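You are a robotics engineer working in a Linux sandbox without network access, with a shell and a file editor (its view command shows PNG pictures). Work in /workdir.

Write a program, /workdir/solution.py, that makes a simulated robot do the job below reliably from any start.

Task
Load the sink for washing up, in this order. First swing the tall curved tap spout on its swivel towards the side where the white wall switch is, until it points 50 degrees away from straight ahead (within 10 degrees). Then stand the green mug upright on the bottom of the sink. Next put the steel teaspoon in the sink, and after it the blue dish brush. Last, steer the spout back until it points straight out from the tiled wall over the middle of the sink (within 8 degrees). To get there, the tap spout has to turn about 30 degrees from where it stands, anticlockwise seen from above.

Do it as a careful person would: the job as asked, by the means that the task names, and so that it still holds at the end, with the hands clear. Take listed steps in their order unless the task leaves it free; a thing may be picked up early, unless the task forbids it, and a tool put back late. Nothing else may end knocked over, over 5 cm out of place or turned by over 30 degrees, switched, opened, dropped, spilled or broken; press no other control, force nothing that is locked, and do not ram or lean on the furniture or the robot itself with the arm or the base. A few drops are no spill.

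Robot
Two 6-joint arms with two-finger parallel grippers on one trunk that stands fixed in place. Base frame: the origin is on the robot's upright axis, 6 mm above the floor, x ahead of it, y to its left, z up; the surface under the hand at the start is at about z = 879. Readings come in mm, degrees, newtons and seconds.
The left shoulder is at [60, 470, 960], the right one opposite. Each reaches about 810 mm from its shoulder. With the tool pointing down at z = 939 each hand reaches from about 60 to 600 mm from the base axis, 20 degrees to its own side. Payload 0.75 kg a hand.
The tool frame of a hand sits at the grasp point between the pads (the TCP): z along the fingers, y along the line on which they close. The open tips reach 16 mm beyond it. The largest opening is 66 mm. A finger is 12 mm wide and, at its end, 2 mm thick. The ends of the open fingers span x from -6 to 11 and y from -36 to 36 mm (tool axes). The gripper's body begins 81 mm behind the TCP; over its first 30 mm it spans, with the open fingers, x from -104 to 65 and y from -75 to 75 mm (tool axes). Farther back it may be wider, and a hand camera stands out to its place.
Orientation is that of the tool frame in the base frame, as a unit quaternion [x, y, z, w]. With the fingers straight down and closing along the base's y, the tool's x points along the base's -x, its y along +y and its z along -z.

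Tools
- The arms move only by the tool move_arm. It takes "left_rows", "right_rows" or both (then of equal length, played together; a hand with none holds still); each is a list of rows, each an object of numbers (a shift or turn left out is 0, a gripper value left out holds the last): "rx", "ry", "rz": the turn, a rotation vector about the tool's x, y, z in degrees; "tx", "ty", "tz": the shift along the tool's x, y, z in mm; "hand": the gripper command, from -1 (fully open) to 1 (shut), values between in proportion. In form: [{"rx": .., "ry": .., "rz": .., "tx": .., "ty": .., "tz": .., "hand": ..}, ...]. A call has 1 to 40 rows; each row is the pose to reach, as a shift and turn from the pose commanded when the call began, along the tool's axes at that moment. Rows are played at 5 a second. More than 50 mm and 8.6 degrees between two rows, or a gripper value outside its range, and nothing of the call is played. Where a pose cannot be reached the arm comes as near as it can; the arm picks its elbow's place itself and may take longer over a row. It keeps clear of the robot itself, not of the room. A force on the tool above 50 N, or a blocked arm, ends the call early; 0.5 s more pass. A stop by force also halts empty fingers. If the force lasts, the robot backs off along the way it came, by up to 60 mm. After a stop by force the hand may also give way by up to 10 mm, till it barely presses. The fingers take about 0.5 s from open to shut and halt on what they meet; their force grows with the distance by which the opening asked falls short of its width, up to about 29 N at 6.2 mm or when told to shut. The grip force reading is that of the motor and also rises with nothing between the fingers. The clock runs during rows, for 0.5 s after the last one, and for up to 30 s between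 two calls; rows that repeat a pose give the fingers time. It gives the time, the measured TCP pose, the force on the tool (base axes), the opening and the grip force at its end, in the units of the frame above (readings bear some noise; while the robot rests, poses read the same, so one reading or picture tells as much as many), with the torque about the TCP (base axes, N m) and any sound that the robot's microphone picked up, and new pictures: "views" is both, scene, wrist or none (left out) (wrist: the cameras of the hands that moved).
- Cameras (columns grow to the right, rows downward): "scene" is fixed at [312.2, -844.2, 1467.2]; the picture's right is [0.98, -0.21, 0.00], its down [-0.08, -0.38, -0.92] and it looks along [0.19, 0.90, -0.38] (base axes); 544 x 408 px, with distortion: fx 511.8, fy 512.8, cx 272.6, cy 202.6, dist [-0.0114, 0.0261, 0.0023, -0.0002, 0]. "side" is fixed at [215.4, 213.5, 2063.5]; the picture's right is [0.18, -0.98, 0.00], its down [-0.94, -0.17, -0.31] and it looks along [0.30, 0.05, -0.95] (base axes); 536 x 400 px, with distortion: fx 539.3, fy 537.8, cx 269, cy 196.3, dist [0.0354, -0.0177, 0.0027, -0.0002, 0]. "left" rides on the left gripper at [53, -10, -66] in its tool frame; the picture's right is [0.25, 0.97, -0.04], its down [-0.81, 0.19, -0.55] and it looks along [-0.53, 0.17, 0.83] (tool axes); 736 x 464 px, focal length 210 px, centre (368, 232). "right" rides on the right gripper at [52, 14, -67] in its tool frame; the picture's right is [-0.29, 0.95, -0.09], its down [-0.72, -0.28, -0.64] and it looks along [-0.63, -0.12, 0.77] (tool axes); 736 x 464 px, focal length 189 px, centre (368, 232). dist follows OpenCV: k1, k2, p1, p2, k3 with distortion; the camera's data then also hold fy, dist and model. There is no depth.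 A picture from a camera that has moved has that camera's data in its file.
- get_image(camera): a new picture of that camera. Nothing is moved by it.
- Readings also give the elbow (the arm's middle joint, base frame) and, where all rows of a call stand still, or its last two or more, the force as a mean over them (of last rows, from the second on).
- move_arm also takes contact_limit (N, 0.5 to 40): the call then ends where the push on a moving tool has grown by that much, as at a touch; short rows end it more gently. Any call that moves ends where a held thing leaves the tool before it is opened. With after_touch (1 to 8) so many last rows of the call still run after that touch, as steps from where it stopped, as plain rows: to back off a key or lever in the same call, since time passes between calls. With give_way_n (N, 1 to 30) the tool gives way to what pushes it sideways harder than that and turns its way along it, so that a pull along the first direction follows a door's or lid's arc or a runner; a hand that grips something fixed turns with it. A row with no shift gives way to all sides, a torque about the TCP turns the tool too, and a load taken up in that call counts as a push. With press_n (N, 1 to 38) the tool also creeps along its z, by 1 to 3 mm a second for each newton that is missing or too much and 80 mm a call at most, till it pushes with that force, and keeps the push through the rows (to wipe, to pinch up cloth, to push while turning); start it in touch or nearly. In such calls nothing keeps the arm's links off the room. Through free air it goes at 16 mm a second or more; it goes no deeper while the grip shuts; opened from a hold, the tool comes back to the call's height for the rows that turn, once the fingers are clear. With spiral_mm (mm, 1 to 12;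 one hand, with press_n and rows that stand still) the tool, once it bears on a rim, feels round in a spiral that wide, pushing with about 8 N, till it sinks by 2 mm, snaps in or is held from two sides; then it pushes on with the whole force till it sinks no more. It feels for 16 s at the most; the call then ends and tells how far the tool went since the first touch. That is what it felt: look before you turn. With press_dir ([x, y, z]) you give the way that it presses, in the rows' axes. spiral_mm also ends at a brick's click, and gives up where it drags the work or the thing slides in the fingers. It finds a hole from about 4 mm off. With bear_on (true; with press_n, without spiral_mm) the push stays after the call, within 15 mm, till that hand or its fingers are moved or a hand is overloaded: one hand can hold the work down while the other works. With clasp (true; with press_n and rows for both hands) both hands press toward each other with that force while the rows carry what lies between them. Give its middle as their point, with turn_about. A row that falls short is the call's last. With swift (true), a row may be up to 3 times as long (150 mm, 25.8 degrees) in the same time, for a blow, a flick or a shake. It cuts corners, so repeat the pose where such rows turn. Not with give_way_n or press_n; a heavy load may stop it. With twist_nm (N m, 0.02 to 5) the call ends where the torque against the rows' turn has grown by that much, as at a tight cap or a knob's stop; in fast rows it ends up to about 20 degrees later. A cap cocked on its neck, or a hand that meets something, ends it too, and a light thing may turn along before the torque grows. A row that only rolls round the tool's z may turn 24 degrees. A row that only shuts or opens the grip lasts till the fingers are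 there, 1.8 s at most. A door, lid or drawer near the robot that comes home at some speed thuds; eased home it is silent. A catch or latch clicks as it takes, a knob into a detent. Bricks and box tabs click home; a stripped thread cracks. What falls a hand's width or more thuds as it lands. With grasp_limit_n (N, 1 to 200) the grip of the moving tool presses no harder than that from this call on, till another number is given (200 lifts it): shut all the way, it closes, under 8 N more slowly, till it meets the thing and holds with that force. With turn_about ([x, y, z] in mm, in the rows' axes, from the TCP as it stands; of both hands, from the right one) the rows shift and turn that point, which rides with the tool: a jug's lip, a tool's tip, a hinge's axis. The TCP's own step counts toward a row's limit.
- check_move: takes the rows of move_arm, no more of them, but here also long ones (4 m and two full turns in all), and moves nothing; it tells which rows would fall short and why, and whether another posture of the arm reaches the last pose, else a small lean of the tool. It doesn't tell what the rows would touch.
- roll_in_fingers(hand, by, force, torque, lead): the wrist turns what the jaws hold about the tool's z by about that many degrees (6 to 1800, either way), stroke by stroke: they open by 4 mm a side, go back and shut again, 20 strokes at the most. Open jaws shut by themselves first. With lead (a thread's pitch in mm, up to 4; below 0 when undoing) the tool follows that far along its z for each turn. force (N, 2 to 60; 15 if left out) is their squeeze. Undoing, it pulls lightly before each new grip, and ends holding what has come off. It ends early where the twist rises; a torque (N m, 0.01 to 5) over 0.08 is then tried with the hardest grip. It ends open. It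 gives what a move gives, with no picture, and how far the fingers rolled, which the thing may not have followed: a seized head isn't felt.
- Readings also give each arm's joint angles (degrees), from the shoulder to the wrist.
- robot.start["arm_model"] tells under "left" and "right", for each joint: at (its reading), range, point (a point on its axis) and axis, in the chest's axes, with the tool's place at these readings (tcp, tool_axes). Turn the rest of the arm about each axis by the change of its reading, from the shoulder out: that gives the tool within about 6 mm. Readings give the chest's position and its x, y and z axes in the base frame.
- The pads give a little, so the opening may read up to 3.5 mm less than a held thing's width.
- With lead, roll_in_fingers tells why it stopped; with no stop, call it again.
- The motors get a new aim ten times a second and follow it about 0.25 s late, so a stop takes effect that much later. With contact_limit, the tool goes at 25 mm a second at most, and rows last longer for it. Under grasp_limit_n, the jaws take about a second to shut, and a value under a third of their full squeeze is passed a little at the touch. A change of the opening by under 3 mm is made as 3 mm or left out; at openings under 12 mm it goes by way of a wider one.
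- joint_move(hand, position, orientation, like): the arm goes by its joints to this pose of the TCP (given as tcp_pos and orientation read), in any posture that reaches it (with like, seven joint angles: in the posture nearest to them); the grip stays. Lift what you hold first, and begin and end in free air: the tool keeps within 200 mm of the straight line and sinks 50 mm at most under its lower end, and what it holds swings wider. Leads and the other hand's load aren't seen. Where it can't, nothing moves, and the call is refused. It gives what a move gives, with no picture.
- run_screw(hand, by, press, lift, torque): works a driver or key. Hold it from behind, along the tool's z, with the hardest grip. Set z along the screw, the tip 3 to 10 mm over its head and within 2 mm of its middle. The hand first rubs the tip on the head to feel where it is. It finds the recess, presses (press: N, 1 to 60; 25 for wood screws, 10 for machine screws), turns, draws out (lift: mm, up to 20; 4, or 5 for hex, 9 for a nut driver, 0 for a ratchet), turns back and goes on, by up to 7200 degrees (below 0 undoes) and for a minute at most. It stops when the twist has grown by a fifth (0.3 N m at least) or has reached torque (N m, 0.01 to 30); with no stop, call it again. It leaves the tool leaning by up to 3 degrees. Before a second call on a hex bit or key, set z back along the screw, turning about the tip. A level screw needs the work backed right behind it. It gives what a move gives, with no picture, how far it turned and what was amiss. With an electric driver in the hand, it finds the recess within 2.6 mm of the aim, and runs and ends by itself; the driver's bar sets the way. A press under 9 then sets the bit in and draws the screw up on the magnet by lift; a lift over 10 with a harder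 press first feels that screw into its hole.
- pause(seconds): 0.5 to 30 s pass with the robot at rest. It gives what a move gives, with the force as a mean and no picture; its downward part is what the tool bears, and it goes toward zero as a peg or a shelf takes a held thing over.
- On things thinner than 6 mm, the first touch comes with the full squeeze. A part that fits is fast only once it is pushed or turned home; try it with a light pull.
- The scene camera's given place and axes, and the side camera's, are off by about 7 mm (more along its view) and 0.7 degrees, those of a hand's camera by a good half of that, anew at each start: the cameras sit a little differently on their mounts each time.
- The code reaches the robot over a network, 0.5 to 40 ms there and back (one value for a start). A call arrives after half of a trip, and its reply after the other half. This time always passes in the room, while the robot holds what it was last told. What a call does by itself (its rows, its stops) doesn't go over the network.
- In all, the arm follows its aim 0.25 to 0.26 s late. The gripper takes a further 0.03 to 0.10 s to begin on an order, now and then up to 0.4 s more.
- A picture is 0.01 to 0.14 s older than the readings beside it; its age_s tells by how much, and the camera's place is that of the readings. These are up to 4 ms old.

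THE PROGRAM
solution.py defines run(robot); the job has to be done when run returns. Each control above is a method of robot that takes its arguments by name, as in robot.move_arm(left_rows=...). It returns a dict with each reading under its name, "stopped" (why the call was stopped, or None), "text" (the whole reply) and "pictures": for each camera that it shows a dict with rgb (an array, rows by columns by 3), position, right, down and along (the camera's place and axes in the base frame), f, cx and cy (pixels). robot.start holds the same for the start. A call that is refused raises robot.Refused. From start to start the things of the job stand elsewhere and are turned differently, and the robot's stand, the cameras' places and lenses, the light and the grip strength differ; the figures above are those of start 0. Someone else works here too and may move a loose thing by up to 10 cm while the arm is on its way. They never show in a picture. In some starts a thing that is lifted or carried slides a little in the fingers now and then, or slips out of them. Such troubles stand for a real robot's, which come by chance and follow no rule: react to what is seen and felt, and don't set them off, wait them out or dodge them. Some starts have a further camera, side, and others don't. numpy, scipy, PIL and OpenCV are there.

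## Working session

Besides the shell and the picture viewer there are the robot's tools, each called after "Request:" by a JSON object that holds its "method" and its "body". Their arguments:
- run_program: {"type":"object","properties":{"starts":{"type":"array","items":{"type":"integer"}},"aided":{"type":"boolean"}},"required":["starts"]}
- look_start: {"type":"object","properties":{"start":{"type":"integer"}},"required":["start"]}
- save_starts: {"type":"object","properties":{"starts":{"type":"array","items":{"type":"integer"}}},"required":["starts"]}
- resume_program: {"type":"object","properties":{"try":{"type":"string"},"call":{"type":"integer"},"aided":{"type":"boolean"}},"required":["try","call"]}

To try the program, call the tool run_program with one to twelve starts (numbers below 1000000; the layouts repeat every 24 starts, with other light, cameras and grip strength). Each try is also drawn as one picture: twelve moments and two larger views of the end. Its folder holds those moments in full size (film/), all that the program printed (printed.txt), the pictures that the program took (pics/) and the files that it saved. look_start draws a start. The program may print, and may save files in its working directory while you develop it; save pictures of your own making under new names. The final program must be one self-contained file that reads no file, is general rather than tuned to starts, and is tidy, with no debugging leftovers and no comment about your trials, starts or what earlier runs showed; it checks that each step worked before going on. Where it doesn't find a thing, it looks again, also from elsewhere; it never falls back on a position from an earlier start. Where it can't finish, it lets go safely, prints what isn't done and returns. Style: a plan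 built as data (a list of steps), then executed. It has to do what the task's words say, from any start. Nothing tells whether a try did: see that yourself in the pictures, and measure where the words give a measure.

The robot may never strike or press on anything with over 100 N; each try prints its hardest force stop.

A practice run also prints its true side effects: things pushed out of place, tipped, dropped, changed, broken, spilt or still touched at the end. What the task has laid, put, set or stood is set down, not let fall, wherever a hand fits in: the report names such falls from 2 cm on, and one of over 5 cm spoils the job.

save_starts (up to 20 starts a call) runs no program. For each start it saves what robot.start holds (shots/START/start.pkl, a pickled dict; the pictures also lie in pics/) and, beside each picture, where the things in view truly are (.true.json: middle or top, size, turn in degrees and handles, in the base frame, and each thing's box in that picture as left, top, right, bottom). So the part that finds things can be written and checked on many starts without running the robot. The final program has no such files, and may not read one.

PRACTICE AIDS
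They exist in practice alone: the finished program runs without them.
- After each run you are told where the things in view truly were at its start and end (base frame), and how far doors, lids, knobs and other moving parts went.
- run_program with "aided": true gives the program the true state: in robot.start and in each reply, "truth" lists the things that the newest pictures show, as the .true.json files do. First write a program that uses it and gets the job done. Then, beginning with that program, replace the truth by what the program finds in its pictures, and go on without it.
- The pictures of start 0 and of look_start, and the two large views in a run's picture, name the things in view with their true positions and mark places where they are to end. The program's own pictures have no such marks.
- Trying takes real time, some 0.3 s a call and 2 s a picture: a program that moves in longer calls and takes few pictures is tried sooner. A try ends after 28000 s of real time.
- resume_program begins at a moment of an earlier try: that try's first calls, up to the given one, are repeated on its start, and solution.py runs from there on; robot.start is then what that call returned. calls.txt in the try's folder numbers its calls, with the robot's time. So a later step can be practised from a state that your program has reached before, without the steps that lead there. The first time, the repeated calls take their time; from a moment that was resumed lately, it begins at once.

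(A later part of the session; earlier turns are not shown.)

View /workdir/v/m.jpg

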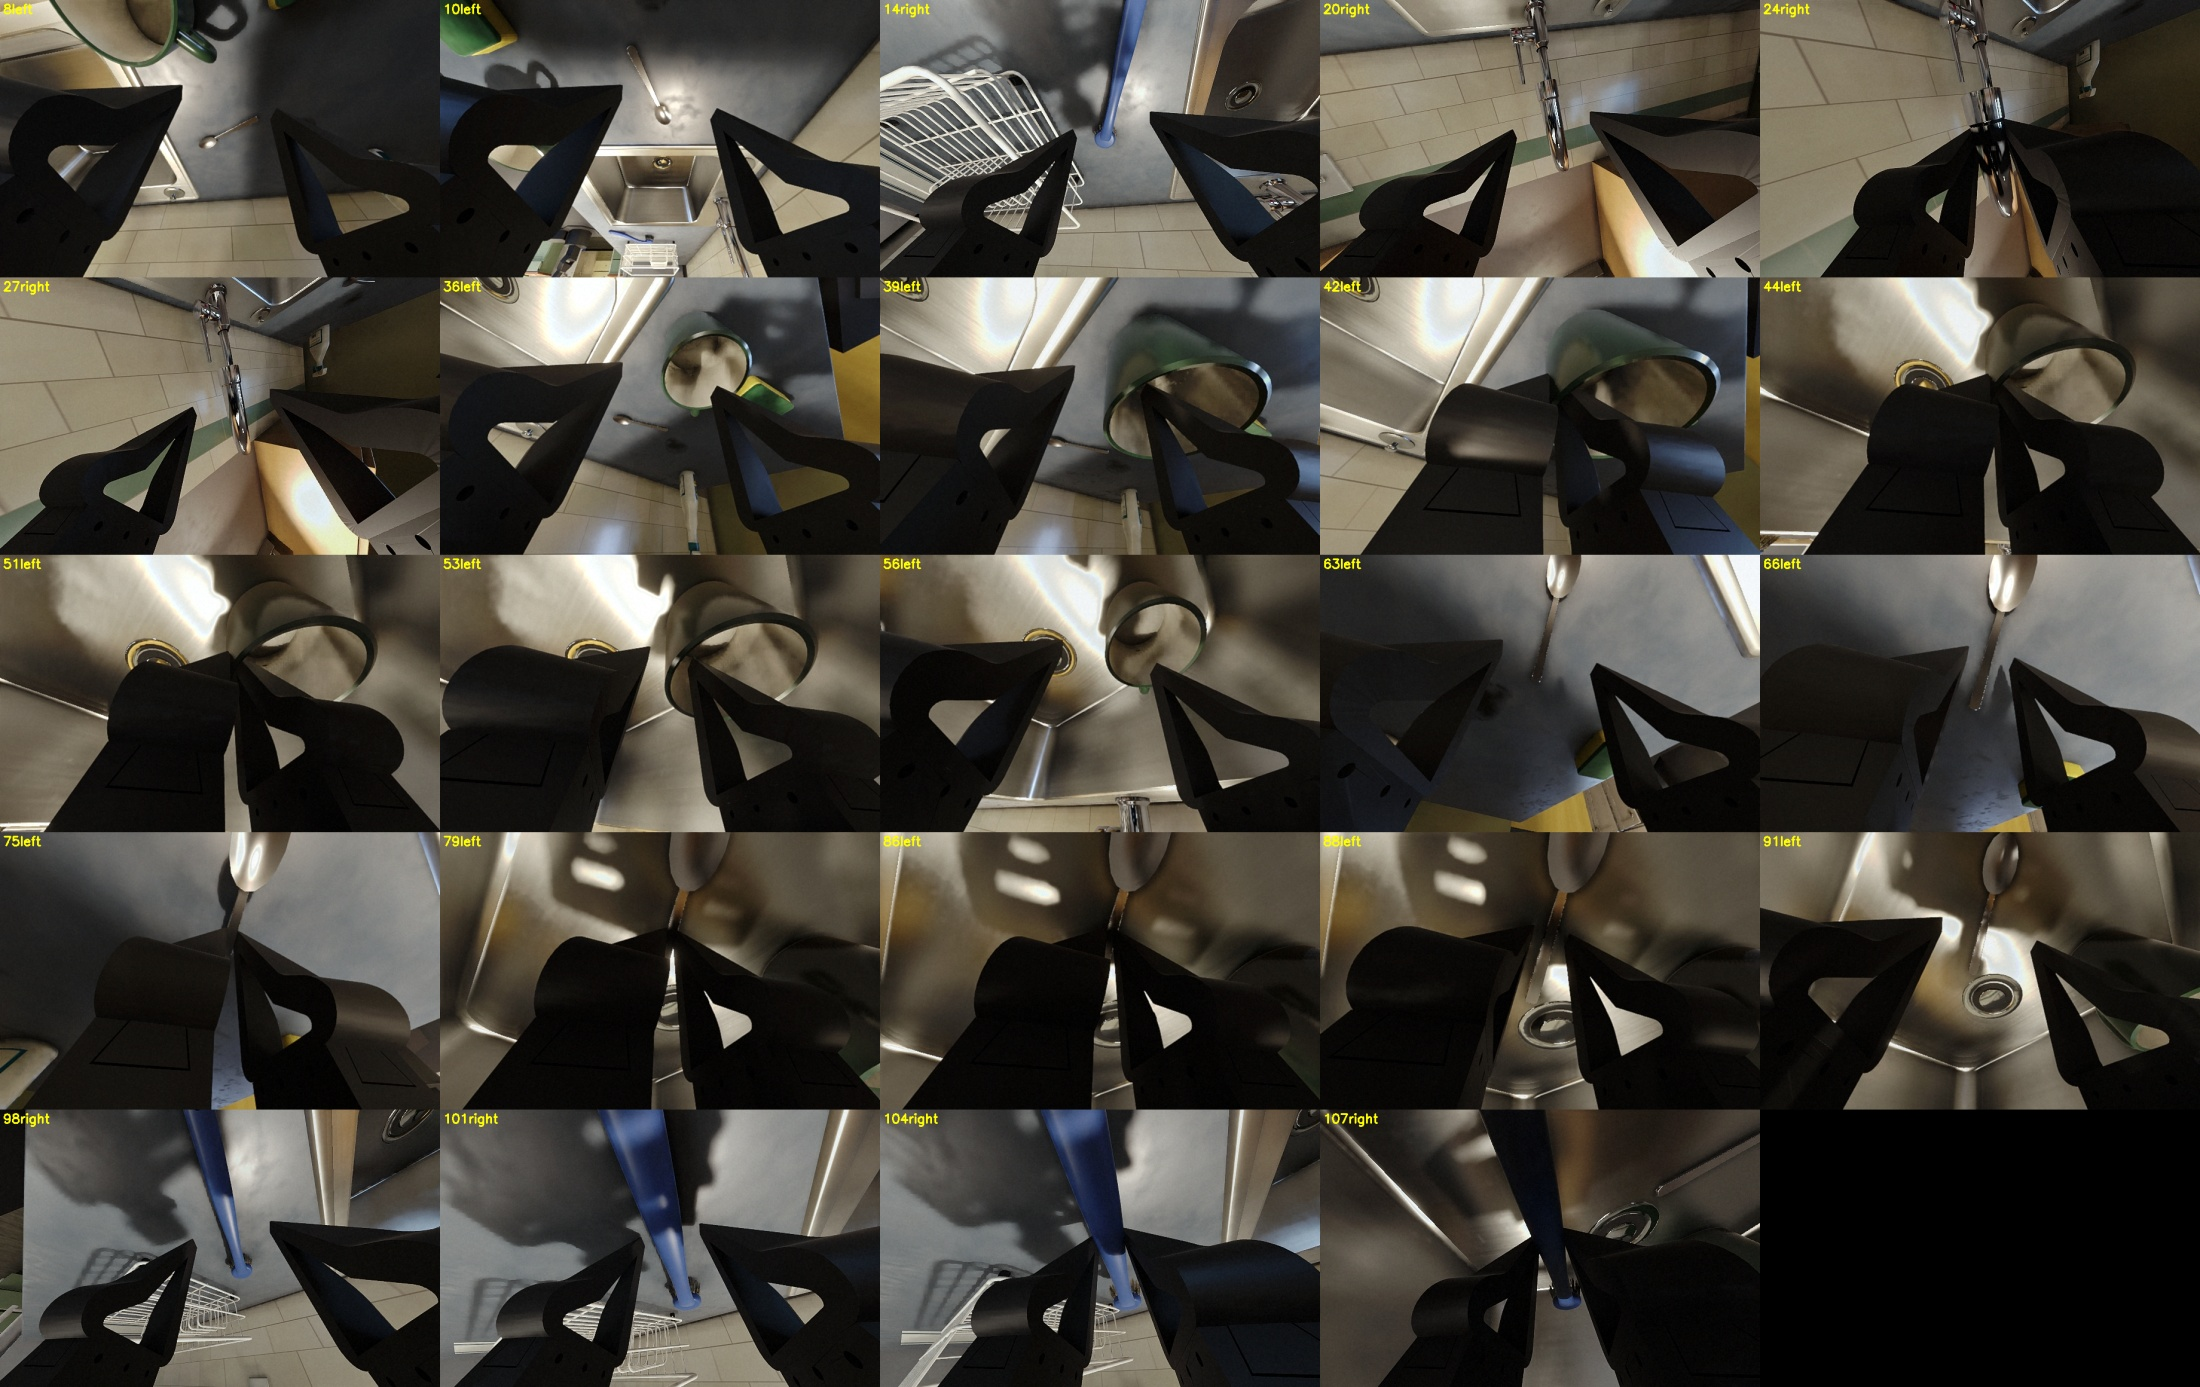

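```bash
cd /workdir && ls && wc -l src/* && cat src/00_head.py src/10_geometry.py src/20_kinematics.py
```

```text
a.py
ba.py
cal_test.py
dev.py
fit.pkl
fit2.pkl
kin0.py
loc0.py
mont.py
o1.txt
o2.txt
pics
plan_test.py
reg.py
runs
shots
showlog.py
solution.py
src
start0
tab.py
truthf.py
v
   37 src/00_head.py
   59 src/10_geometry.py
   64 src/20_kinematics.py
   87 src/30_world.py
  236 src/40_camera.py
  211 src/60_arm.py
  189 src/70_planner.py
   73 src/80_aided.py
   18 src/99_log.py
  974 total
"""Load the sink: swing the spout aside, put in mug, teaspoon and brush, swing the spout back.

Lengths are in mm and angles in degrees. Unless a name says "base", poses are in the kitchen
frame: origin at counter height over the middle of the bowl, x towards the tiles, y to the left.
"""
import math
from collections import namedtuple

import cv2
import numpy as np
from numpy.linalg import norm
from scipy import ndimage
from scipy.spatial.transform import Rotation

# Shapes of the fixtures. Where they stand is found in the pictures.
COUNTER_FRONT, WALL, COUNTER_END = -315.5, 304.5, 930.0
RIM_FRONT, RIM_BACK, RIM_SIDE, RIM_HEIGHT = -220.0, 283.0, 266.0, 3.0
BOWL_TOP, BOWL_FLOOR, BOWL_DEPTH, BOWL_CORNER = (185.0, 232.5), (173.0, 218.0), 170.0, 45.0
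DRAIN_X, DRAIN_RADIUS = 30.0, 44.5
TILE_WIDTH, TILE_HEIGHT, TILE_JOINT = 152.2, 78.5, -14.5
CUPBOARD_FRONT, CUPBOARD_SIDE, CUPBOARD_BOTTOM = -30.0, 205.0, 470.0
TAP_X, SPOUT_REACH, SPOUT_TUBE, SPOUT_BEND, SPOUT_MOUTH = 235.0, 190.0, 11.0, 256.0, 202.0

# The arms.
HANDS = ("left", "right")
SHOULDER = {"left": np.array([60.0, 470.0, 959.9]), "right": np.array([60.0, -470.0, 959.9])}
JOINT_SIGN = {"left": np.array([-1, 1, 1, -1, 1, -1]), "right": np.ones(6)}
JOINT_LOW = np.array([-120.0, -60.0, 2.0, -120.0, 12.0, -172.0])
JOINT_HIGH = np.array([120.0, 69.0, 165.0, 120.0, 124.0, 172.0])
UPPER_ARM, ELBOW_OFFSET, FOREARM, HAND_LENGTH = 300.0, 59.55, 300.0, 199.8
FINGER_TIP, WIDE_OPEN = 16.0, 66.0


class Setback(Exception):
    """An attempt did not work out; the step may be tried again."""


# ---------------------------------------------------------------- geometry

def pose(rotation=np.eye(3), position=(0, 0, 0)):
    frame = np.eye(4)
    frame[:3, :3] = rotation
    frame[:3, 3] = position
    return frame


def shift(x=0.0, y=0.0, z=0.0):
    return pose(position=(x, y, z))


def turn(axis, degrees):
    c, s = math.cos(math.radians(degrees)), math.sin(math.radians(degrees))
    i, j = {"x": (1, 2), "y": (2, 0), "z": (0, 1)}[axis]
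    frame = np.eye(4)
    frame[i, i] = frame[j, j] = c
    frame[j, i], frame[i, j] = s, -s
    return frame


def inverse(frame):
    return pose(frame[:3, :3].T, -frame[:3, :3].T @ frame[:3, 3])


def apply(frame, points):
    return np.asarray(points, float) @ frame[:3, :3].T + frame[:3, 3]


def nudged(frame, step):
    """The frame shifted by step[:3] and turned about its own origin by step[3:]."""
    rotation = cv2.Rodrigues(np.radians(np.asarray(step[3:6], float)))[0]
    return pose(rotation @ frame[:3, :3], frame[:3, 3] + step[:3])


def step_between(first, second):
    """The step for which nudged(first, step) is second."""
    spin = Rotation.from_matrix(second[:3, :3] @ first[:3, :3].T).as_rotvec(degrees=True)
    return np.concatenate([second[:3, 3] - first[:3, 3], spin])


def unit(vectors):
    return vectors / np.maximum(norm(vectors, axis=-1, keepdims=True), 1e-9)


def heading(vector):
    return math.degrees(math.atan2(vector[1], vector[0]))


def wrapped(degrees):
    return (degrees + 180) % 360 - 180


def ring(radius, height, count):
    angles = np.arange(count) * 2 * np.pi / count
    return np.stack([radius * np.cos(angles), radius * np.sin(angles), np.full(count, float(height))], 1)


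# ---------------------------------------------------------------- arm kinematics

def turns(axis, degrees):
    """A stack of frames, one for each angle."""
    c, s = np.cos(np.radians(degrees)), np.sin(np.radians(degrees))
    i, j = {"x": (1, 2), "y": (2, 0), "z": (0, 1)}[axis]
    frames = np.tile(np.eye(4), np.shape(degrees) + (1, 1))
    frames[..., i, i] = frames[..., j, j] = c
    frames[..., j, i], frames[..., i, j] = s, -s
    return frames


def shifts(x=0.0, y=0.0, z=0.0):
    positions = np.stack(np.broadcast_arrays(x, y, z), -1)
    frames = np.tile(np.eye(4), positions.shape[:-1] + (1, 1))
    frames[..., :3, 3] = positions
    return frames


def elbow_in_base(hand, joints):
    return (shift(*SHOULDER[hand]) @ turns("z", joints[..., 0]) @ turns("y", joints[..., 1])
            @ shift(ELBOW_OFFSET, 0, UPPER_ARM) @ turns("y", joints[..., 2] - 90))


def tool_in_base(hand, joints):
    return (elbow_in_base(hand, joints) @ shift(FOREARM) @ turns("x", joints[..., 3])
            @ turns("y", joints[..., 4]) @ turns("x", joints[..., 5]) @ (shift(HAND_LENGTH) @ turn("y", 90)))


def joints_for(hand, tools):
    """Elbow-up joint angles for tool poses in the base frame, and the reach left in hand (mm)."""
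    wrist = tools[..., :3, 3] - HAND_LENGTH * tools[..., :3, 2] - SHOULDER[hand]
    upper, kink = math.hypot(UPPER_ARM, ELBOW_OFFSET), math.atan2(ELBOW_OFFSET, UPPER_ARM)
    span = norm(wrist, axis=-1)
    bend = np.arccos(np.clip((span ** 2 - upper ** 2 - FOREARM ** 2) / (2 * upper * FOREARM), -1, 1))
    slope = np.arctan2(norm(wrist[..., :2], axis=-1), wrist[..., 2])
    waist = np.degrees(np.arctan2(wrist[..., 1], wrist[..., 0]))
    shoulder = np.degrees(slope - np.arctan2(FOREARM * np.sin(bend), upper + FOREARM * np.cos(bend)) - kink)
    elbow = np.degrees(bend + kink)
    rest = turns("y", 90 - shoulder - elbow) @ turns("z", -waist) @ tools @ turn("y", -90)
    twist = np.degrees(np.arctan2(rest[..., 1, 0], -rest[..., 2, 0]))
    pitch = np.degrees(np.arccos(np.clip(rest[..., 0, 0], -1, 1)))
    roll = np.degrees(np.arctan2(rest[..., 0, 1], rest[..., 0, 2]))
    return np.stack([waist, shoulder, elbow, twist, pitch, roll], -1), upper + FOREARM - span


def box_points(xs, ys, zs, pitch=24.0):
    axes = [np.linspace(low, high, int(math.ceil((high - low) / pitch)) + 1) for low, high in (xs, ys, zs)]
    return np.stack(np.meshgrid(*axes), -1).reshape(-1, 3)


# The gripper in its tool frame: rail, motor and wrist, the two camera brackets; a finger's sections.
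GRIPPER_BOXES = (((-38, 38), (-75, 75), (-104, -81)), ((-30, 30), (-34, 34), (-224, -128)),
                 ((38, 66), (-32, 32), (-92, -60)), ((-112, -42), (-23, 23), (-138, -92)))
FINGER_BLADE = np.array([(x, y, z) for xs, ys, z in (((-5, 7), (0, 2), 16), ((-9, 13), (0, 11), -8),
                                                     ((-14, 19), (0, 22), -32)) for x in xs for y in ys], float)
FINGER_ROOT = np.array([(x, y, z) for x in (-17, 21) for y, z in
                        ((0, -33), (23, -30), (30, -36), (33, -46), (29, -58), (23, -76), (0, -76))], float)


def both_fingers(part, opening):
    return [(part + (0, opening / 2, 0)) * (1, side, 1) for side in (1, -1)]
```

```bash
cd /workdir && cat src/30_world.py src/40_camera.py
```

```text
# ---------------------------------------------------------------- the things and the room

Block = namedtuple("Block", "xs ys zs corner", defaults=(0.0,))

MUG_RADIUS, MUG_HEIGHT, MUG_WALL = 41.0, 92.0, 4.0
# Each shape in its own frame: z = 0 underneath, x towards the handle, bowl, head or the tiles.
SHAPES = {
    "mug": (Block((-41, 41), (-41, 41), (0, 92), 41), Block((41, 78), (-7, 7), (20, 82))),
    "teaspoon": (Block((-68, 25), (-6, 6), (0, 7)), Block((25, 68), (-14, 14), (0, 7))),
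    "brush": (Block((-125, 75), (-12, 12), (0, 36)), Block((75, 125), (-25, 25), (0, 40), 25)),
    "sponge": (Block((-62, 62), (-62, 62), (0, 35), 62),),
    "bottle": (Block((-60, 60), (-60, 60), (0, 275), 60),),
    "rack": (Block((-160, 160), (-210, 210), (0, 127), 25),),
    "spout": (Block((-202, 12), (-12, 12), (SPOUT_MOUTH, 363), 12),),
    "tap": (Block((-25, 25), (-85, 25), (0, 170)), Block((-12, 12), (-12, 12), (0, 260), 12)),
    "cupboards": (Block((-150, 305), (CUPBOARD_SIDE, 950), (CUPBOARD_BOTTOM, 1200)),
                  Block((-200, 305), (-1500, -560), (CUPBOARD_BOTTOM, 1200))),
}


def outline_distance(points, centre, half, corner):
    """Signed distance in plan from a rectangle with rounded corners."""
    x = np.abs(points[..., 0] - centre[0]) - half[0] + corner
    y = np.abs(points[..., 1] - centre[1]) - half[1] + corner
    return np.hypot(np.maximum(x, 0), np.maximum(y, 0)) + np.minimum(np.maximum(x, y), 0) - corner


def shape_distance(name, frame, points):
    local = apply(inverse(frame), points)
    nearest = np.inf
    for block in SHAPES[name]:
        centre, half = np.mean(block[:3], 1), np.ptp(block[:3], 1) / 2
        flat = outline_distance(local, centre, half, block.corner)
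        tall = np.abs(local[..., 2] - centre[2]) - half[2]
        nearest = np.minimum(nearest, np.hypot(np.maximum(flat, 0), np.maximum(tall, 0))
                             + np.minimum(np.maximum(flat, tall), 0))
    return nearest


def shape_points(name):
    parts = []
    for block in SHAPES[name]:
        if block.corner:
            parts += [ring(block.corner, z, 10) + (np.mean(block.xs), 0, 0) for z in block.zs]
        else:
            parts.append(box_points(*block[:3], pitch=42))
    return np.vstack(parts)


def inside_bowl(points):
    """How far inside the bowl's wall the points are, in plan."""
    taper = np.clip(-points[..., 2] / BOWL_DEPTH, 0, 1) * (BOWL_TOP[1] - BOWL_FLOOR[1])
    return -outline_distance(points, (0, 0), BOWL_TOP, BOWL_CORNER) - taper


def in_sink(frame):
    return frame[2, 3] < -60 and inside_bowl(frame[:3, 3]) > 0


def spout_frame(angle):
    return shift(TAP_X) @ turn("z", angle)


def spread(frames, points):
    """The points carried by each frame of a stack."""
    return points @ np.swapaxes(frames[..., :3, :3], -1, -2) + frames[..., None, :3, 3]


class Room:
    """What is believed to stand where, and how far points keep from it."""

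    def __init__(self):
        self.frames = {"tap": shift(TAP_X), "cupboards": np.eye(4)}

    def distance(self, points, skip=None, landing=False):
        """With landing, the surface right under the points does not count."""
        inside = inside_bowl(points)
        height = points[..., 2] + (45 if landing else 0)
        nearest = np.where(height > 0, np.hypot(height, np.maximum(inside, 0)),
                           np.minimum(np.maximum(inside, height), height + BOWL_DEPTH))
        nearest = np.minimum(nearest, np.minimum(WALL - points[..., 0], COUNTER_END - points[..., 1]))
        for name, frame in self.frames.items():
            if name != skip:
                nearest = np.minimum(nearest, shape_distance(name, frame, points))
        return nearest


# ---------------------------------------------------------------- cameras and their calibration

class Link:
    """The robot, and its newest readings."""

    def __init__(self, robot):
        self.robot, self.reading = robot, robot.start

    def call(self, control, **arguments):
        try:
            self.reading = getattr(self.robot, control)(**arguments)
        except self.robot.Refused as refusal:
            raise Setback(f"{control} was refused: {refusal}") from None
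        return self.reading

    def picture(self, camera):
        return self.robot.get_image(camera=camera)["pictures"][camera]

    def joints(self, hand):
        return np.delete(self.reading[hand + "_joint angles"], 2) * JOINT_SIGN[hand]


class View:
    """A picture, its camera's pose in the kitchen, and a mask of where the robot does not hide it."""

    def __init__(self, camera, picture, link):
        self.camera = camera
        self.colour = np.log(np.asarray(picture["rgb"], np.float32) + 12)
        self.focal = np.array([picture["f"], picture.get("fy", picture["f"])])
        self.centre = np.array([picture["cx"], picture["cy"]]) - 0.5
        self.lens = np.array(picture.get("dist", np.zeros(5)), float)
        axes = Rotation.from_matrix(np.array([picture["right"], picture["down"], picture["along"]]).T)
        self.stated = pose(axes.as_matrix(), picture["position"])
        self.joints = {hand: link.joints(hand) for hand in HANDS}
        self.frame = None
        self.quality = 0.0
        self.unhidden = np.ones(self.colour.shape[:2], np.uint8)
        if camera in HANDS:
            self.stated = inverse(tool_in_base(camera, self.joints[camera])) @ self.stated
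            opening = link.reading[camera + "_gripper_width"]
            for part in both_fingers(FINGER_BLADE, opening) + both_fingers(FINGER_ROOT, opening):
                self.hide(part, self.stated, 11)

    def project(self, points, frame=None):
        """Pixels and depths of points; what is behind the camera lands far outside the picture."""
        local = apply(inverse(self.frame if frame is None else frame), points)
        depth = local[..., 2]
        x, y = local[..., 0] / np.maximum(depth, 1), local[..., 1] / np.maximum(depth, 1)
        if self.lens.any():
            k1, k2, p1, p2, k3 = self.lens
            r2 = np.minimum(x * x + y * y, 1)
            gain = 1 + r2 * (k1 + r2 * (k2 + r2 * k3))
            x, y = (x * gain + 2 * p1 * x * y + p2 * (r2 + 2 * x * x),
                    y * gain + 2 * p2 * x * y + p1 * (r2 + 2 * y * y))
        pixels = np.clip(np.stack([x, y], -1) * self.focal + self.centre, -4000, 4000)
        return np.where(depth[..., None] > 1, pixels, -4000), depth

    def hide(self, corners, frame=None, border=1):
        pixels, depth = self.project(corners, frame)
        if (depth > 1).sum() > 2:
            hull = cv2.convexHull(pixels[depth > 1].astype(np.int32))
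            cv2.fillConvexPoly(self.unhidden, hull, 0)
            cv2.polylines(self.unhidden, [hull], True, 0, border)

    def sees(self, points, pixels):
        """Which points are in the picture, and hidden neither by the robot nor by the bowl's rim."""
        eye = self.frame[:3, 3]
        at_rim = points + (eye - points) * (points[..., 2:] / np.minimum(points[..., 2:] - eye[2], -1))
        over_rim = (points[..., 2] > -6) | (eye[2] < 0) | (inside_bowl(at_rim) > 2)
        return over_rim & (sampled(self.unhidden, pixels, cv2.INTER_NEAREST) > 0)


def sampled(image, pixels, mode=cv2.INTER_LINEAR):
    count = pixels.size // 2
    table = np.resize(pixels.astype(np.float32), (count // 1024 + 1, 1024, 2))
    values = cv2.remap(image, table, None, mode).reshape((-1,) + image.shape[2:])
    return values[:count].reshape(pixels.shape[:-1] + image.shape[2:])


ANY_STEP, BRIGHTER, DARK_LINE = 0, 1, 2


def edge_line(start, end, kind=ANY_STEP, bright_side=(0, 0, 0), pitch=10):
    """Rows of point, direction, the side that is brighter, and the kind of edge."""
    start, end = np.array(start, float), np.array(end, float)
    return [[*point, *unit(end - start), *bright_side, kind]
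            for point in np.linspace(start, end, int(norm(end - start) / pitch) + 1)]


def edge_ring(centre, radius, count=24):
    return [[*(centre + radius * spoke), -spoke[1], spoke[0], 0, 0, 0, 0, ANY_STEP] for spoke in ring(1, 0, count)]


def fixture_edges():
    rows = edge_line((COUNTER_FRONT, -1100, 0), (COUNTER_FRONT, 900, 0), BRIGHTER, (1, 0, 0))
    rows += edge_line((WALL, -500, 0), (WALL, 900, 0), BRIGHTER, (0, 0, 1))
    for x, half, z in ((RIM_FRONT, 245, 0), (RIM_BACK, 245, 0), (-BOWL_TOP[0], 180, -3), (BOWL_TOP[0], 180, -3)):
        rows += edge_line((x, -half, z), (x, half, z))
    for side in (1, -1):
        rows += edge_line((-200, side * RIM_SIDE, 0), (265, side * RIM_SIDE, 0))
        rows += edge_line((-135, side * BOWL_TOP[1], -3), (135, side * BOWL_TOP[1], -3))
    for course, kind, bright in ((1, DARK_LINE, 0), (2, DARK_LINE, 0), (3, DARK_LINE, 0), (4, BRIGHTER, -1), (5, BRIGHTER, 1)):
        rows += edge_line((WALL, -1100, course * TILE_HEIGHT), (WALL, 900, course * TILE_HEIGHT), kind, (0, 0, bright), 20)
    for course in range(4):
        for column in range(-6, 6):
            y, z = TILE_JOINT + TILE_WIDTH * (column + course % 2 / 2), course * TILE_HEIGHT
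            rows += edge_line((WALL, y, z + 18), (WALL, y, z + 60), DARK_LINE, pitch=20)
    return np.array(rows + edge_ring(np.array([DRAIN_X, 0, -BOWL_DEPTH - 4]), DRAIN_RADIUS))


FIXTURE_EDGES = fixture_edges()


def edge_candidates(view, edges, span):
    """Searches across each visible model edge. For every pixel offset, gives the nearest edge and its weight."""
    pixels, depth = view.project(edges[:, :3])
    seen = np.flatnonzero((depth > 30) & view.sees(edges[:, :3], pixels))
    seen = seen[np.unique(np.c_[pixels[seen] // 7, edges[seen, 3:6].round()], axis=0, return_index=True)[1]]
    edges, pixels = edges[seen], pixels[seen]
    points, kind = edges[:, :3], edges[:, 9:]
    along = unit(view.project(points + edges[:, 3:6])[0] - pixels)
    across = along[:, ::-1] * (1, -1)
    across[((view.project(points + edges[:, 6:9])[0] - pixels) * across).sum(1) < 0] *= -1
    offsets = np.arange(-span, span + 1)
    patch = (pixels[:, None, None] + across[:, None, None] * offsets[:, None, None]
             + along[:, None, None] * np.linspace(-3, 3, 5)[:, None])
    profile = sampled(view.colour, patch).mean(2)
    usable = ndimage.minimum_filter1d(sampled(view.unhidden, patch, cv2.INTER_NEAREST).min(2), 7, axis=1, mode="constant")
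    slope, grey = ndimage.correlate1d(profile, [-0.5, -0.7, 0, 0.7, 0.5], axis=1), profile.mean(2)
    groove = np.minimum(np.roll(grey, 2, 1), np.roll(grey, -2, 1)) - grey
    response = usable * np.select([kind == ANY_STEP, kind == BRIGHTER],
                                  [norm(slope, axis=2) / 0.2, slope[..., 0] / 0.15], groove / 0.03)
    before, after = np.roll(response, 1, 1), np.roll(response, -1, 1)
    peak = ((response > before) & (response >= after) & (response > 0.5)
            & (response > 0.6 * ndimage.maximum_filter1d(response, 7, axis=1)))
    place = offsets + np.where(peak, 0.5 * (before - after) / np.minimum(before + after - 2 * response, -1e-6), 0)
    weight = peak * response ** 2 / (1 + response ** 2) * np.where(kind == DARK_LINE, 0.5, 1)
    nearest = ndimage.distance_transform_edt(~peak, (1e4, 1), return_distances=False, return_indices=True)[1]
    return points, across, np.take_along_axis(place, nearest, 1), np.take_along_axis(weight, nearest, 1)


def match_fixtures(view, spread_of_pose):
    """Moves view.frame until the fixtures' edges fall on the picture's. Gives a score and the information gained."""
    random = np.random.default_rng(0)
    expected, prior = view.frame, np.linalg.inv(spread_of_pose)
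    for span, blurs, tries, scatter in ((70, (14, 10, 7, 5, 4, 3, 3), 160, 1.2), (22, (4, 3, 2, 2, 1.5), 30, 0.2),
                                        (9, (1.5, 1.2, 1.2), 1, 0)):
        points, across, places, weights = edge_candidates(view, FIXTURE_EDGES, span)
        if len(points) < 20:
            view.frame, view.quality = expected, 0.0
            return 0.0, np.zeros((6, 6))
        pixels, rows = view.project(points)[0], np.arange(len(points))
        slopes = np.stack([((view.project(points, nudged(view.frame, step / 10))[0] - pixels) * across).sum(1) * 10
                           for step in np.eye(6)], 1)
        squares = (slopes[:, :, None] * slopes[:, None]).reshape(-1, 36)
        so_far = step_between(expected, view.frame)
        steps = random.multivariate_normal(np.zeros(6), spread_of_pose, tries) * scatter
        steps[0] = 0
        for blur in blurs:
            moved = steps @ slopes.T
            column = np.clip(np.rint(moved).astype(int) + span, 0, 2 * span)
            goal = places[rows, column]
            weight = weights[rows, column] * np.exp(-0.5 * ((goal - moved) / blur) ** 2)
            information = (weight @ squares).reshape(-1, 6, 6) / (2.5 * blur) ** 2
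            pull = (weight * goal) @ slopes / (2.5 * blur) ** 2 - prior @ so_far
            steps = np.linalg.solve(information + prior, pull[..., None])[..., 0]
        scores = (weight - 0.15).sum(1) - np.einsum("pi,ij,pj->p", steps + so_far, prior, steps + so_far)
        best = scores.argmax()
        view.frame, view.quality = nudged(view.frame, steps[best]), weight[best].mean()
    return scores[best], information[best]


class Calibration:
    """A Kalman filter over the kitchen's place, the joints' offsets and the cameras' mounting errors."""

    SLOTS = {"left": slice(4, 16), "right": slice(16, 28), "scene": slice(28, 34), "side": slice(34, 40)}
    KITCHEN_SPREAD = [70, 45, 12, 6]
    ARM_SPREAD = [0.8, 0.8, 1.2, 2.5, 2, 2] + [3.5] * 3 + [0.35] * 3
    FIXED_SPREAD = [6] * 3 + [0.45] * 3
    PLAY = np.diag([1.5, 1.5, 1.5, 0.3, 0.3, 0.3]) ** 2

    def __init__(self, guess):
        self.state = np.concatenate([guess, np.zeros(37)])
        self.spread = np.diag(self.KITCHEN_SPREAD + self.ARM_SPREAD * 2 + self.FIXED_SPREAD * 2) ** 2.0

    def kitchen(self):
        return shift(*self.state[:3]) @ turn("z", self.state[3])

    def offsets(self, hand):
        return self.state[self.SLOTS[hand]][:6]

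    def tool(self, hand, joints):
        return inverse(self.kitchen()) @ tool_in_base(hand, joints + self.offsets(hand))

    def elbow(self, hand, joints):
        return inverse(self.kitchen()) @ elbow_in_base(hand, joints + self.offsets(hand))

    def camera(self, view):
        mounted = nudged(view.stated, self.state[self.SLOTS[view.camera]][-6:])
        if view.camera in HANDS:
            return self.tool(view.camera, view.joints[view.camera]) @ mounted
        return inverse(self.kitchen()) @ mounted

    def absorb(self, view):
        """Places the view in the kitchen and learns from it. Gives how well the fixtures matched."""
        state, expected = self.state, self.camera(view)
        slopes = np.zeros((6, len(state)))
        for i in np.r_[0:4, self.SLOTS[view.camera]]:
            self.state = state + 0.01 * (np.arange(len(state)) == i)
            slopes[:, i] = step_between(expected, self.camera(view)) * 100
        self.state, view.frame = state, expected
        pose_spread = slopes @ self.spread @ slopes.T + self.PLAY
        score, information = match_fixtures(view, pose_spread)
        if score < 8:
            view.frame = expected
            return 0.0
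        prior = np.linalg.inv(pose_spread)
        gain = self.spread @ slopes.T @ prior
        self.state = state + gain @ step_between(expected, view.frame)
        self.spread = self.spread - gain @ (pose_spread - np.linalg.inv(information + prior)) @ gain.T
        self.spread = (self.spread + self.spread.T) / 2
        return score


def find_kitchen(views):
    """Tries places all along the robot's front and keeps the one on which the pictures agree best."""
    seeds = []
    for view in views:
        if view.camera not in HANDS:
            trials = [Calibration((590, y, 884)) for y in range(-490, 561, 70)]
            scores = [trial.absorb(view) for trial in trials]
            seeds += [(trials[i], scores[i], view) for i in np.argsort(scores)[-4:]]
    totals = [score + sum(trial.absorb(view) for view in views if view is not first) for trial, score, first in seeds]
    return seeds[int(np.argmax(totals))][0]
```

```bash
cd /workdir && cat src/60_arm.py
```

```text
# ---------------------------------------------------------------- moving an arm

GRIPPER_POINTS = np.vstack([box_points(*box) for box in GRIPPER_BOXES])
GRIPPER_CORNERS = np.vstack([box_points(*box, pitch=200) for box in GRIPPER_BOXES])
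FOREARM_POINTS, FOREARM_RADIUS = np.linspace((0, 0, 0), (FOREARM, 0, 0), 9), 32.0
JOINT_FRICTION = np.array([0.19, 0.9, 0.48, 0.0, 0.26, 0.32])
MIN_CLEARANCE, MIN_REACH = 11.0, 4.0

Load = namedtuple("Load", "name grasp width")


def joint_sag(joints):
    """How far the arm's own weight bends the soft joints."""
    level = math.cos(math.radians(joints[1] + joints[2] + joints[4] - 90))
    return np.array([0, 0.67 + 1.05 * math.sin(math.radians(joints[1] + 11)) + 0.24 * level, 0.37, 0, 0.35 * level, 0])


def straight(first, last):
    step = step_between(first, last)
    count = int(max(norm(step[:3]) / 12, norm(step[3:]) / 3)) + 2
    return np.array([nudged(first, step * part) for part in np.linspace(0, 1, count)])


class Arm:
    """Plans and plays the motions of one arm; paths are arrays of joint angles."""

    def __init__(self, hand, link, calibration, room):
        self.hand, self.link, self.calibration, self.room = hand, link, calibration, room
        self.aim = self.joints()
        self.commanded = tool_in_base(hand, self.aim)
        self.drag = np.zeros(6)
        self.trim = np.zeros(6)
        self.load = None

    def joints(self):
        return self.link.joints(self.hand)

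    def width(self):
        return self.link.reading[self.hand + "_gripper_width"]

    def tool(self, joints=None):
        return self.calibration.tool(self.hand, self.joints() if joints is None else joints)

    def shoulder(self):
        return apply(inverse(self.calibration.kitchen()), SHOULDER[self.hand])

    def solve(self, tools):
        """Joint angles for tool poses, and the reach in hand: negative where a joint is past its end."""
        joints, reach = joints_for(self.hand, self.calibration.kitchen() @ tools)
        joints = joints - self.calibration.offsets(self.hand)
        allowed = np.all((joints > JOINT_LOW) & (joints < JOINT_HIGH), -1)
        return joints, np.where(allowed, reach, np.minimum(reach, -1))

    def clearance(self, joints, opening, skip=None, landing=False, body=GRIPPER_POINTS):
        """The least distance between arm and room, for each posture."""
        tools = self.tool(joints)
        fingers = np.vstack(both_fingers(FINGER_BLADE, opening) + both_fingers(FINGER_ROOT[3::7], opening))
        forearm = spread(self.calibration.elbow(self.hand, joints), FOREARM_POINTS)
        return np.minimum.reduce([self.room.distance(spread(tools, body), skip).min(-1),
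                                  self.room.distance(spread(tools, fingers), skip, landing).min(-1) + 4,
                                  self.room.distance(forearm, skip).min(-1) - FOREARM_RADIUS])

    def path_clearance(self, path):
        clear = self.clearance(path, self.width())
        if self.load:
            carried = spread(self.tool(path) @ inverse(self.load.grasp), shape_points(self.load.name))
            clear = np.minimum(clear, self.room.distance(carried).min(-1))
        return clear

    def within_reach(self, tools):
        """The poses, drawn towards the shoulder as far as the arm's length demands."""
        tools = np.array(tools)
        for _ in range(4):
            short = np.maximum(MIN_REACH - joints_for(self.hand, self.calibration.kitchen() @ tools)[1], 0)
            tools[..., :2, 3] += unit(self.shoulder()[:2] - tools[..., :2, 3]) * short[..., None]
        return tools

    def line(self, first, last):
        """The path along a straight line, or None where the joints do not allow it."""
        path, reach = self.solve(self.within_reach(straight(first, last)))
        return path if reach[1:].min() > 0 and np.abs(np.diff(path, axis=0)).max() < 30 else None

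    def ways_out(self, joints):
        """Paths that leave a posture upwards and then draw the hand in."""
        start = self.tool(joints)
        ways = [joints[None]]
        for height in [start[2, 3]] + [z for z in (60, 105, 150, 195) if z > start[2, 3] + 10]:
            top = self.within_reach(shift(z=height - start[2, 3]) @ start)
            inward = self.shoulder()[:2] - top[:2, 3]
            rise = self.line(start, top)
            for pull in (0, 90, 200):
                if rise is not None and norm(inward) - pull > 200:
                    back = self.line(top, shift(*unit(inward) * pull) @ top)
                    if back is not None:
                        ways.append(np.vstack([rise, back]))
        return ways

    def path_cost(self, path, ends):
        """Length, plus a price on passing closer to anything than the ends of the route demand."""
        places = self.tool(path)[:, :3, 3]
        clear = self.path_clearance(path)
        least, wanted = MIN_CLEARANCE + 4, 40.0
        for place, room_there in ends:
            away = norm(places - place, axis=1)
            least = np.minimum(least, room_there - 5 + 0.05 * np.maximum(away - 170, 0))
            wanted = np.minimum(wanted, room_there + 0.5 * away)
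        if np.any(clear < least):
            return np.inf
        return norm(np.diff(places, axis=0), axis=1).sum() + np.maximum(wanted - clear, 0).max() ** 2

    def route(self, goal):
        """The best clear path from the present posture to the goal posture."""
        ends = [(self.tool(end)[:3, 3], self.path_clearance(end[None])[0]) for end in (self.aim, goal)]
        outs, ins = ([(self.path_cost(way, ends), way) for way in self.ways_out(end)] for end in (self.aim, goal))
        pairs = [(out_cost + in_cost, norm(self.tool(out[-1])[:3, 3] - self.tool(back[-1])[:3, 3]), out, back)
                 for out_cost, out in outs for in_cost, back in ins]
        best, best_cost = None, np.inf
        for cost, gap, out, back in sorted(pairs, key=lambda pair: pair[0] + pair[1]):
            if cost + gap >= best_cost:
                break
            across = np.linspace(out[-1], back[-1], int(np.abs(out[-1] - back[-1]).max() / 2) + 2)
            cost += self.path_cost(across, ends)
            if cost < best_cost:
                best, best_cost = np.vstack([out, across, back[::-1]]), cost
        if best is None:
            raise Setback(f"no clear way for the {self.hand} arm")
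        return best

    def paced(self, path, pace):
        """The path resampled into rows of at most pace mm that start and end gently."""
        path = np.vstack([self.aim, path])
        tools = self.tool(path)
        steps = np.array([step_between(a, b) for a, b in zip(tools, tools[1:])])
        effort = np.maximum.reduce([norm(steps[:, :3], axis=1) / pace, norm(steps[:, 3:], axis=1) / 5.5,
                                    np.abs(np.diff(path, axis=0)).max(1) / 7])
        run_up = np.concatenate([[0], np.cumsum(effort + 1e-6)])
        count = int(math.ceil(run_up[-1])) + 2
        speed = np.minimum(np.minimum(np.arange(1, count + 1), np.arange(count, 0, -1)), 3)
        marks = np.cumsum(speed) / speed.sum() * run_up[-1]
        return np.stack([np.interp(marks, run_up, column) for column in path.T], 1)

    def play(self, path, pace=32.0, **options):
        """Follows a path, leaning into the joints' friction and sag. A stop raises Setback."""
        postures = self.paced(path, pace)
        for part in np.array_split(postures, math.ceil(len(postures) / 36)):
            commands = [self.commanded]
            for posture in part:
                self.drag = np.clip(self.drag + (posture - self.aim) / 0.15, -1, 1)
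                self.aim = posture
                command = tool_in_base(self.hand, posture - joint_sag(posture) + JOINT_FRICTION * self.drag + self.trim)
                last, step = commands[-1], step_between(commands[-1], command)
                pieces = int(max(norm(step[:3]) / 48, norm(step[3:]) / 8)) + 1
                commands += [nudged(last, step * (piece + 1) / pieces) for piece in range(pieces)]
            for first in range(1, len(commands), 40):
                self.send(commands[first:first + 40], **options)

    def send(self, commands, **options):
        steps = [step_between(np.eye(4), inverse(self.commanded) @ command) for command in commands]
        rows = [dict(zip(("tx", "ty", "tz", "rx", "ry", "rz"), step.tolist())) for step in steps]
        stopped = self.link.call("move_arm", **{self.hand + "_rows": rows}, **options)["stopped"]
        if not stopped:
            self.commanded = commands[-1]
            return
        self.aim = self.joints()
        reached = tool_in_base(self.hand, self.aim)
        passed = np.vstack([straight(a, b) for a, b in zip([self.commanded] + commands, commands)])
        self.commanded = min(passed, key=lambda command: norm(step_between(command, reached) * (1, 1, 1, 3, 3, 3)))
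        raise Setback(f"the {self.hand} arm stopped: {stopped}")

    def travel(self, tool):
        goal, reach = self.solve(tool)
        if reach <= 0:
            raise Setback(f"a pose is out of the {self.hand} arm's reach")
        self.play(self.route(goal), 24.0 if self.load else 34.0)

    def slide(self, tool, pace=14.0, **options):
        path = self.line(self.tool(self.aim), tool)
        if path is None:
            raise Setback(f"a straight move is out of the {self.hand} arm's reach")
        self.play(path, pace, **options)

    def settle(self):
        """Trims the command until the hand, in free air, rests where it is meant to."""
        for _ in range(2):
            if norm(self.tool()[:3, 3] - self.tool(self.aim)[:3, 3]) < 2.5:
                return
            self.trim = np.clip(self.trim + self.aim - self.joints(), -2.5, 2.5)
            self.play(self.aim[None])

    def open_to(self, width):
        self.link.call("move_arm", **{self.hand + "_rows": [{"hand": float(1 - 2 * width / WIDE_OPEN)}]})

    def jump_to(self, joints):
        """A joint move, which also fixes the commanded pose that later rows refer to."""
        command = tool_in_base(self.hand, joints - joint_sag(joints))
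        like = np.insert(joints * JOINT_SIGN[self.hand], 2, 0.0)
        self.drag = np.sign(joints - self.joints())
        self.link.call("joint_move", hand=self.hand, position=command[:3, 3].tolist(), like=like.tolist(),
                       orientation=Rotation.from_matrix(command[:3, :3]).as_quat().tolist())
        self.aim, self.commanded, self.trim = joints, command, np.zeros(6)

    def rest_posture(self):
        return joints_for(self.hand, shift(*SHOULDER[self.hand]) @ shift(215, 0, 130) @ turn("y", 180))[0]

    def park(self):
        rest = self.rest_posture()
        if np.abs(self.aim - rest).max() > 1:
            self.play(self.route(rest))
            self.jump_to(rest)
```

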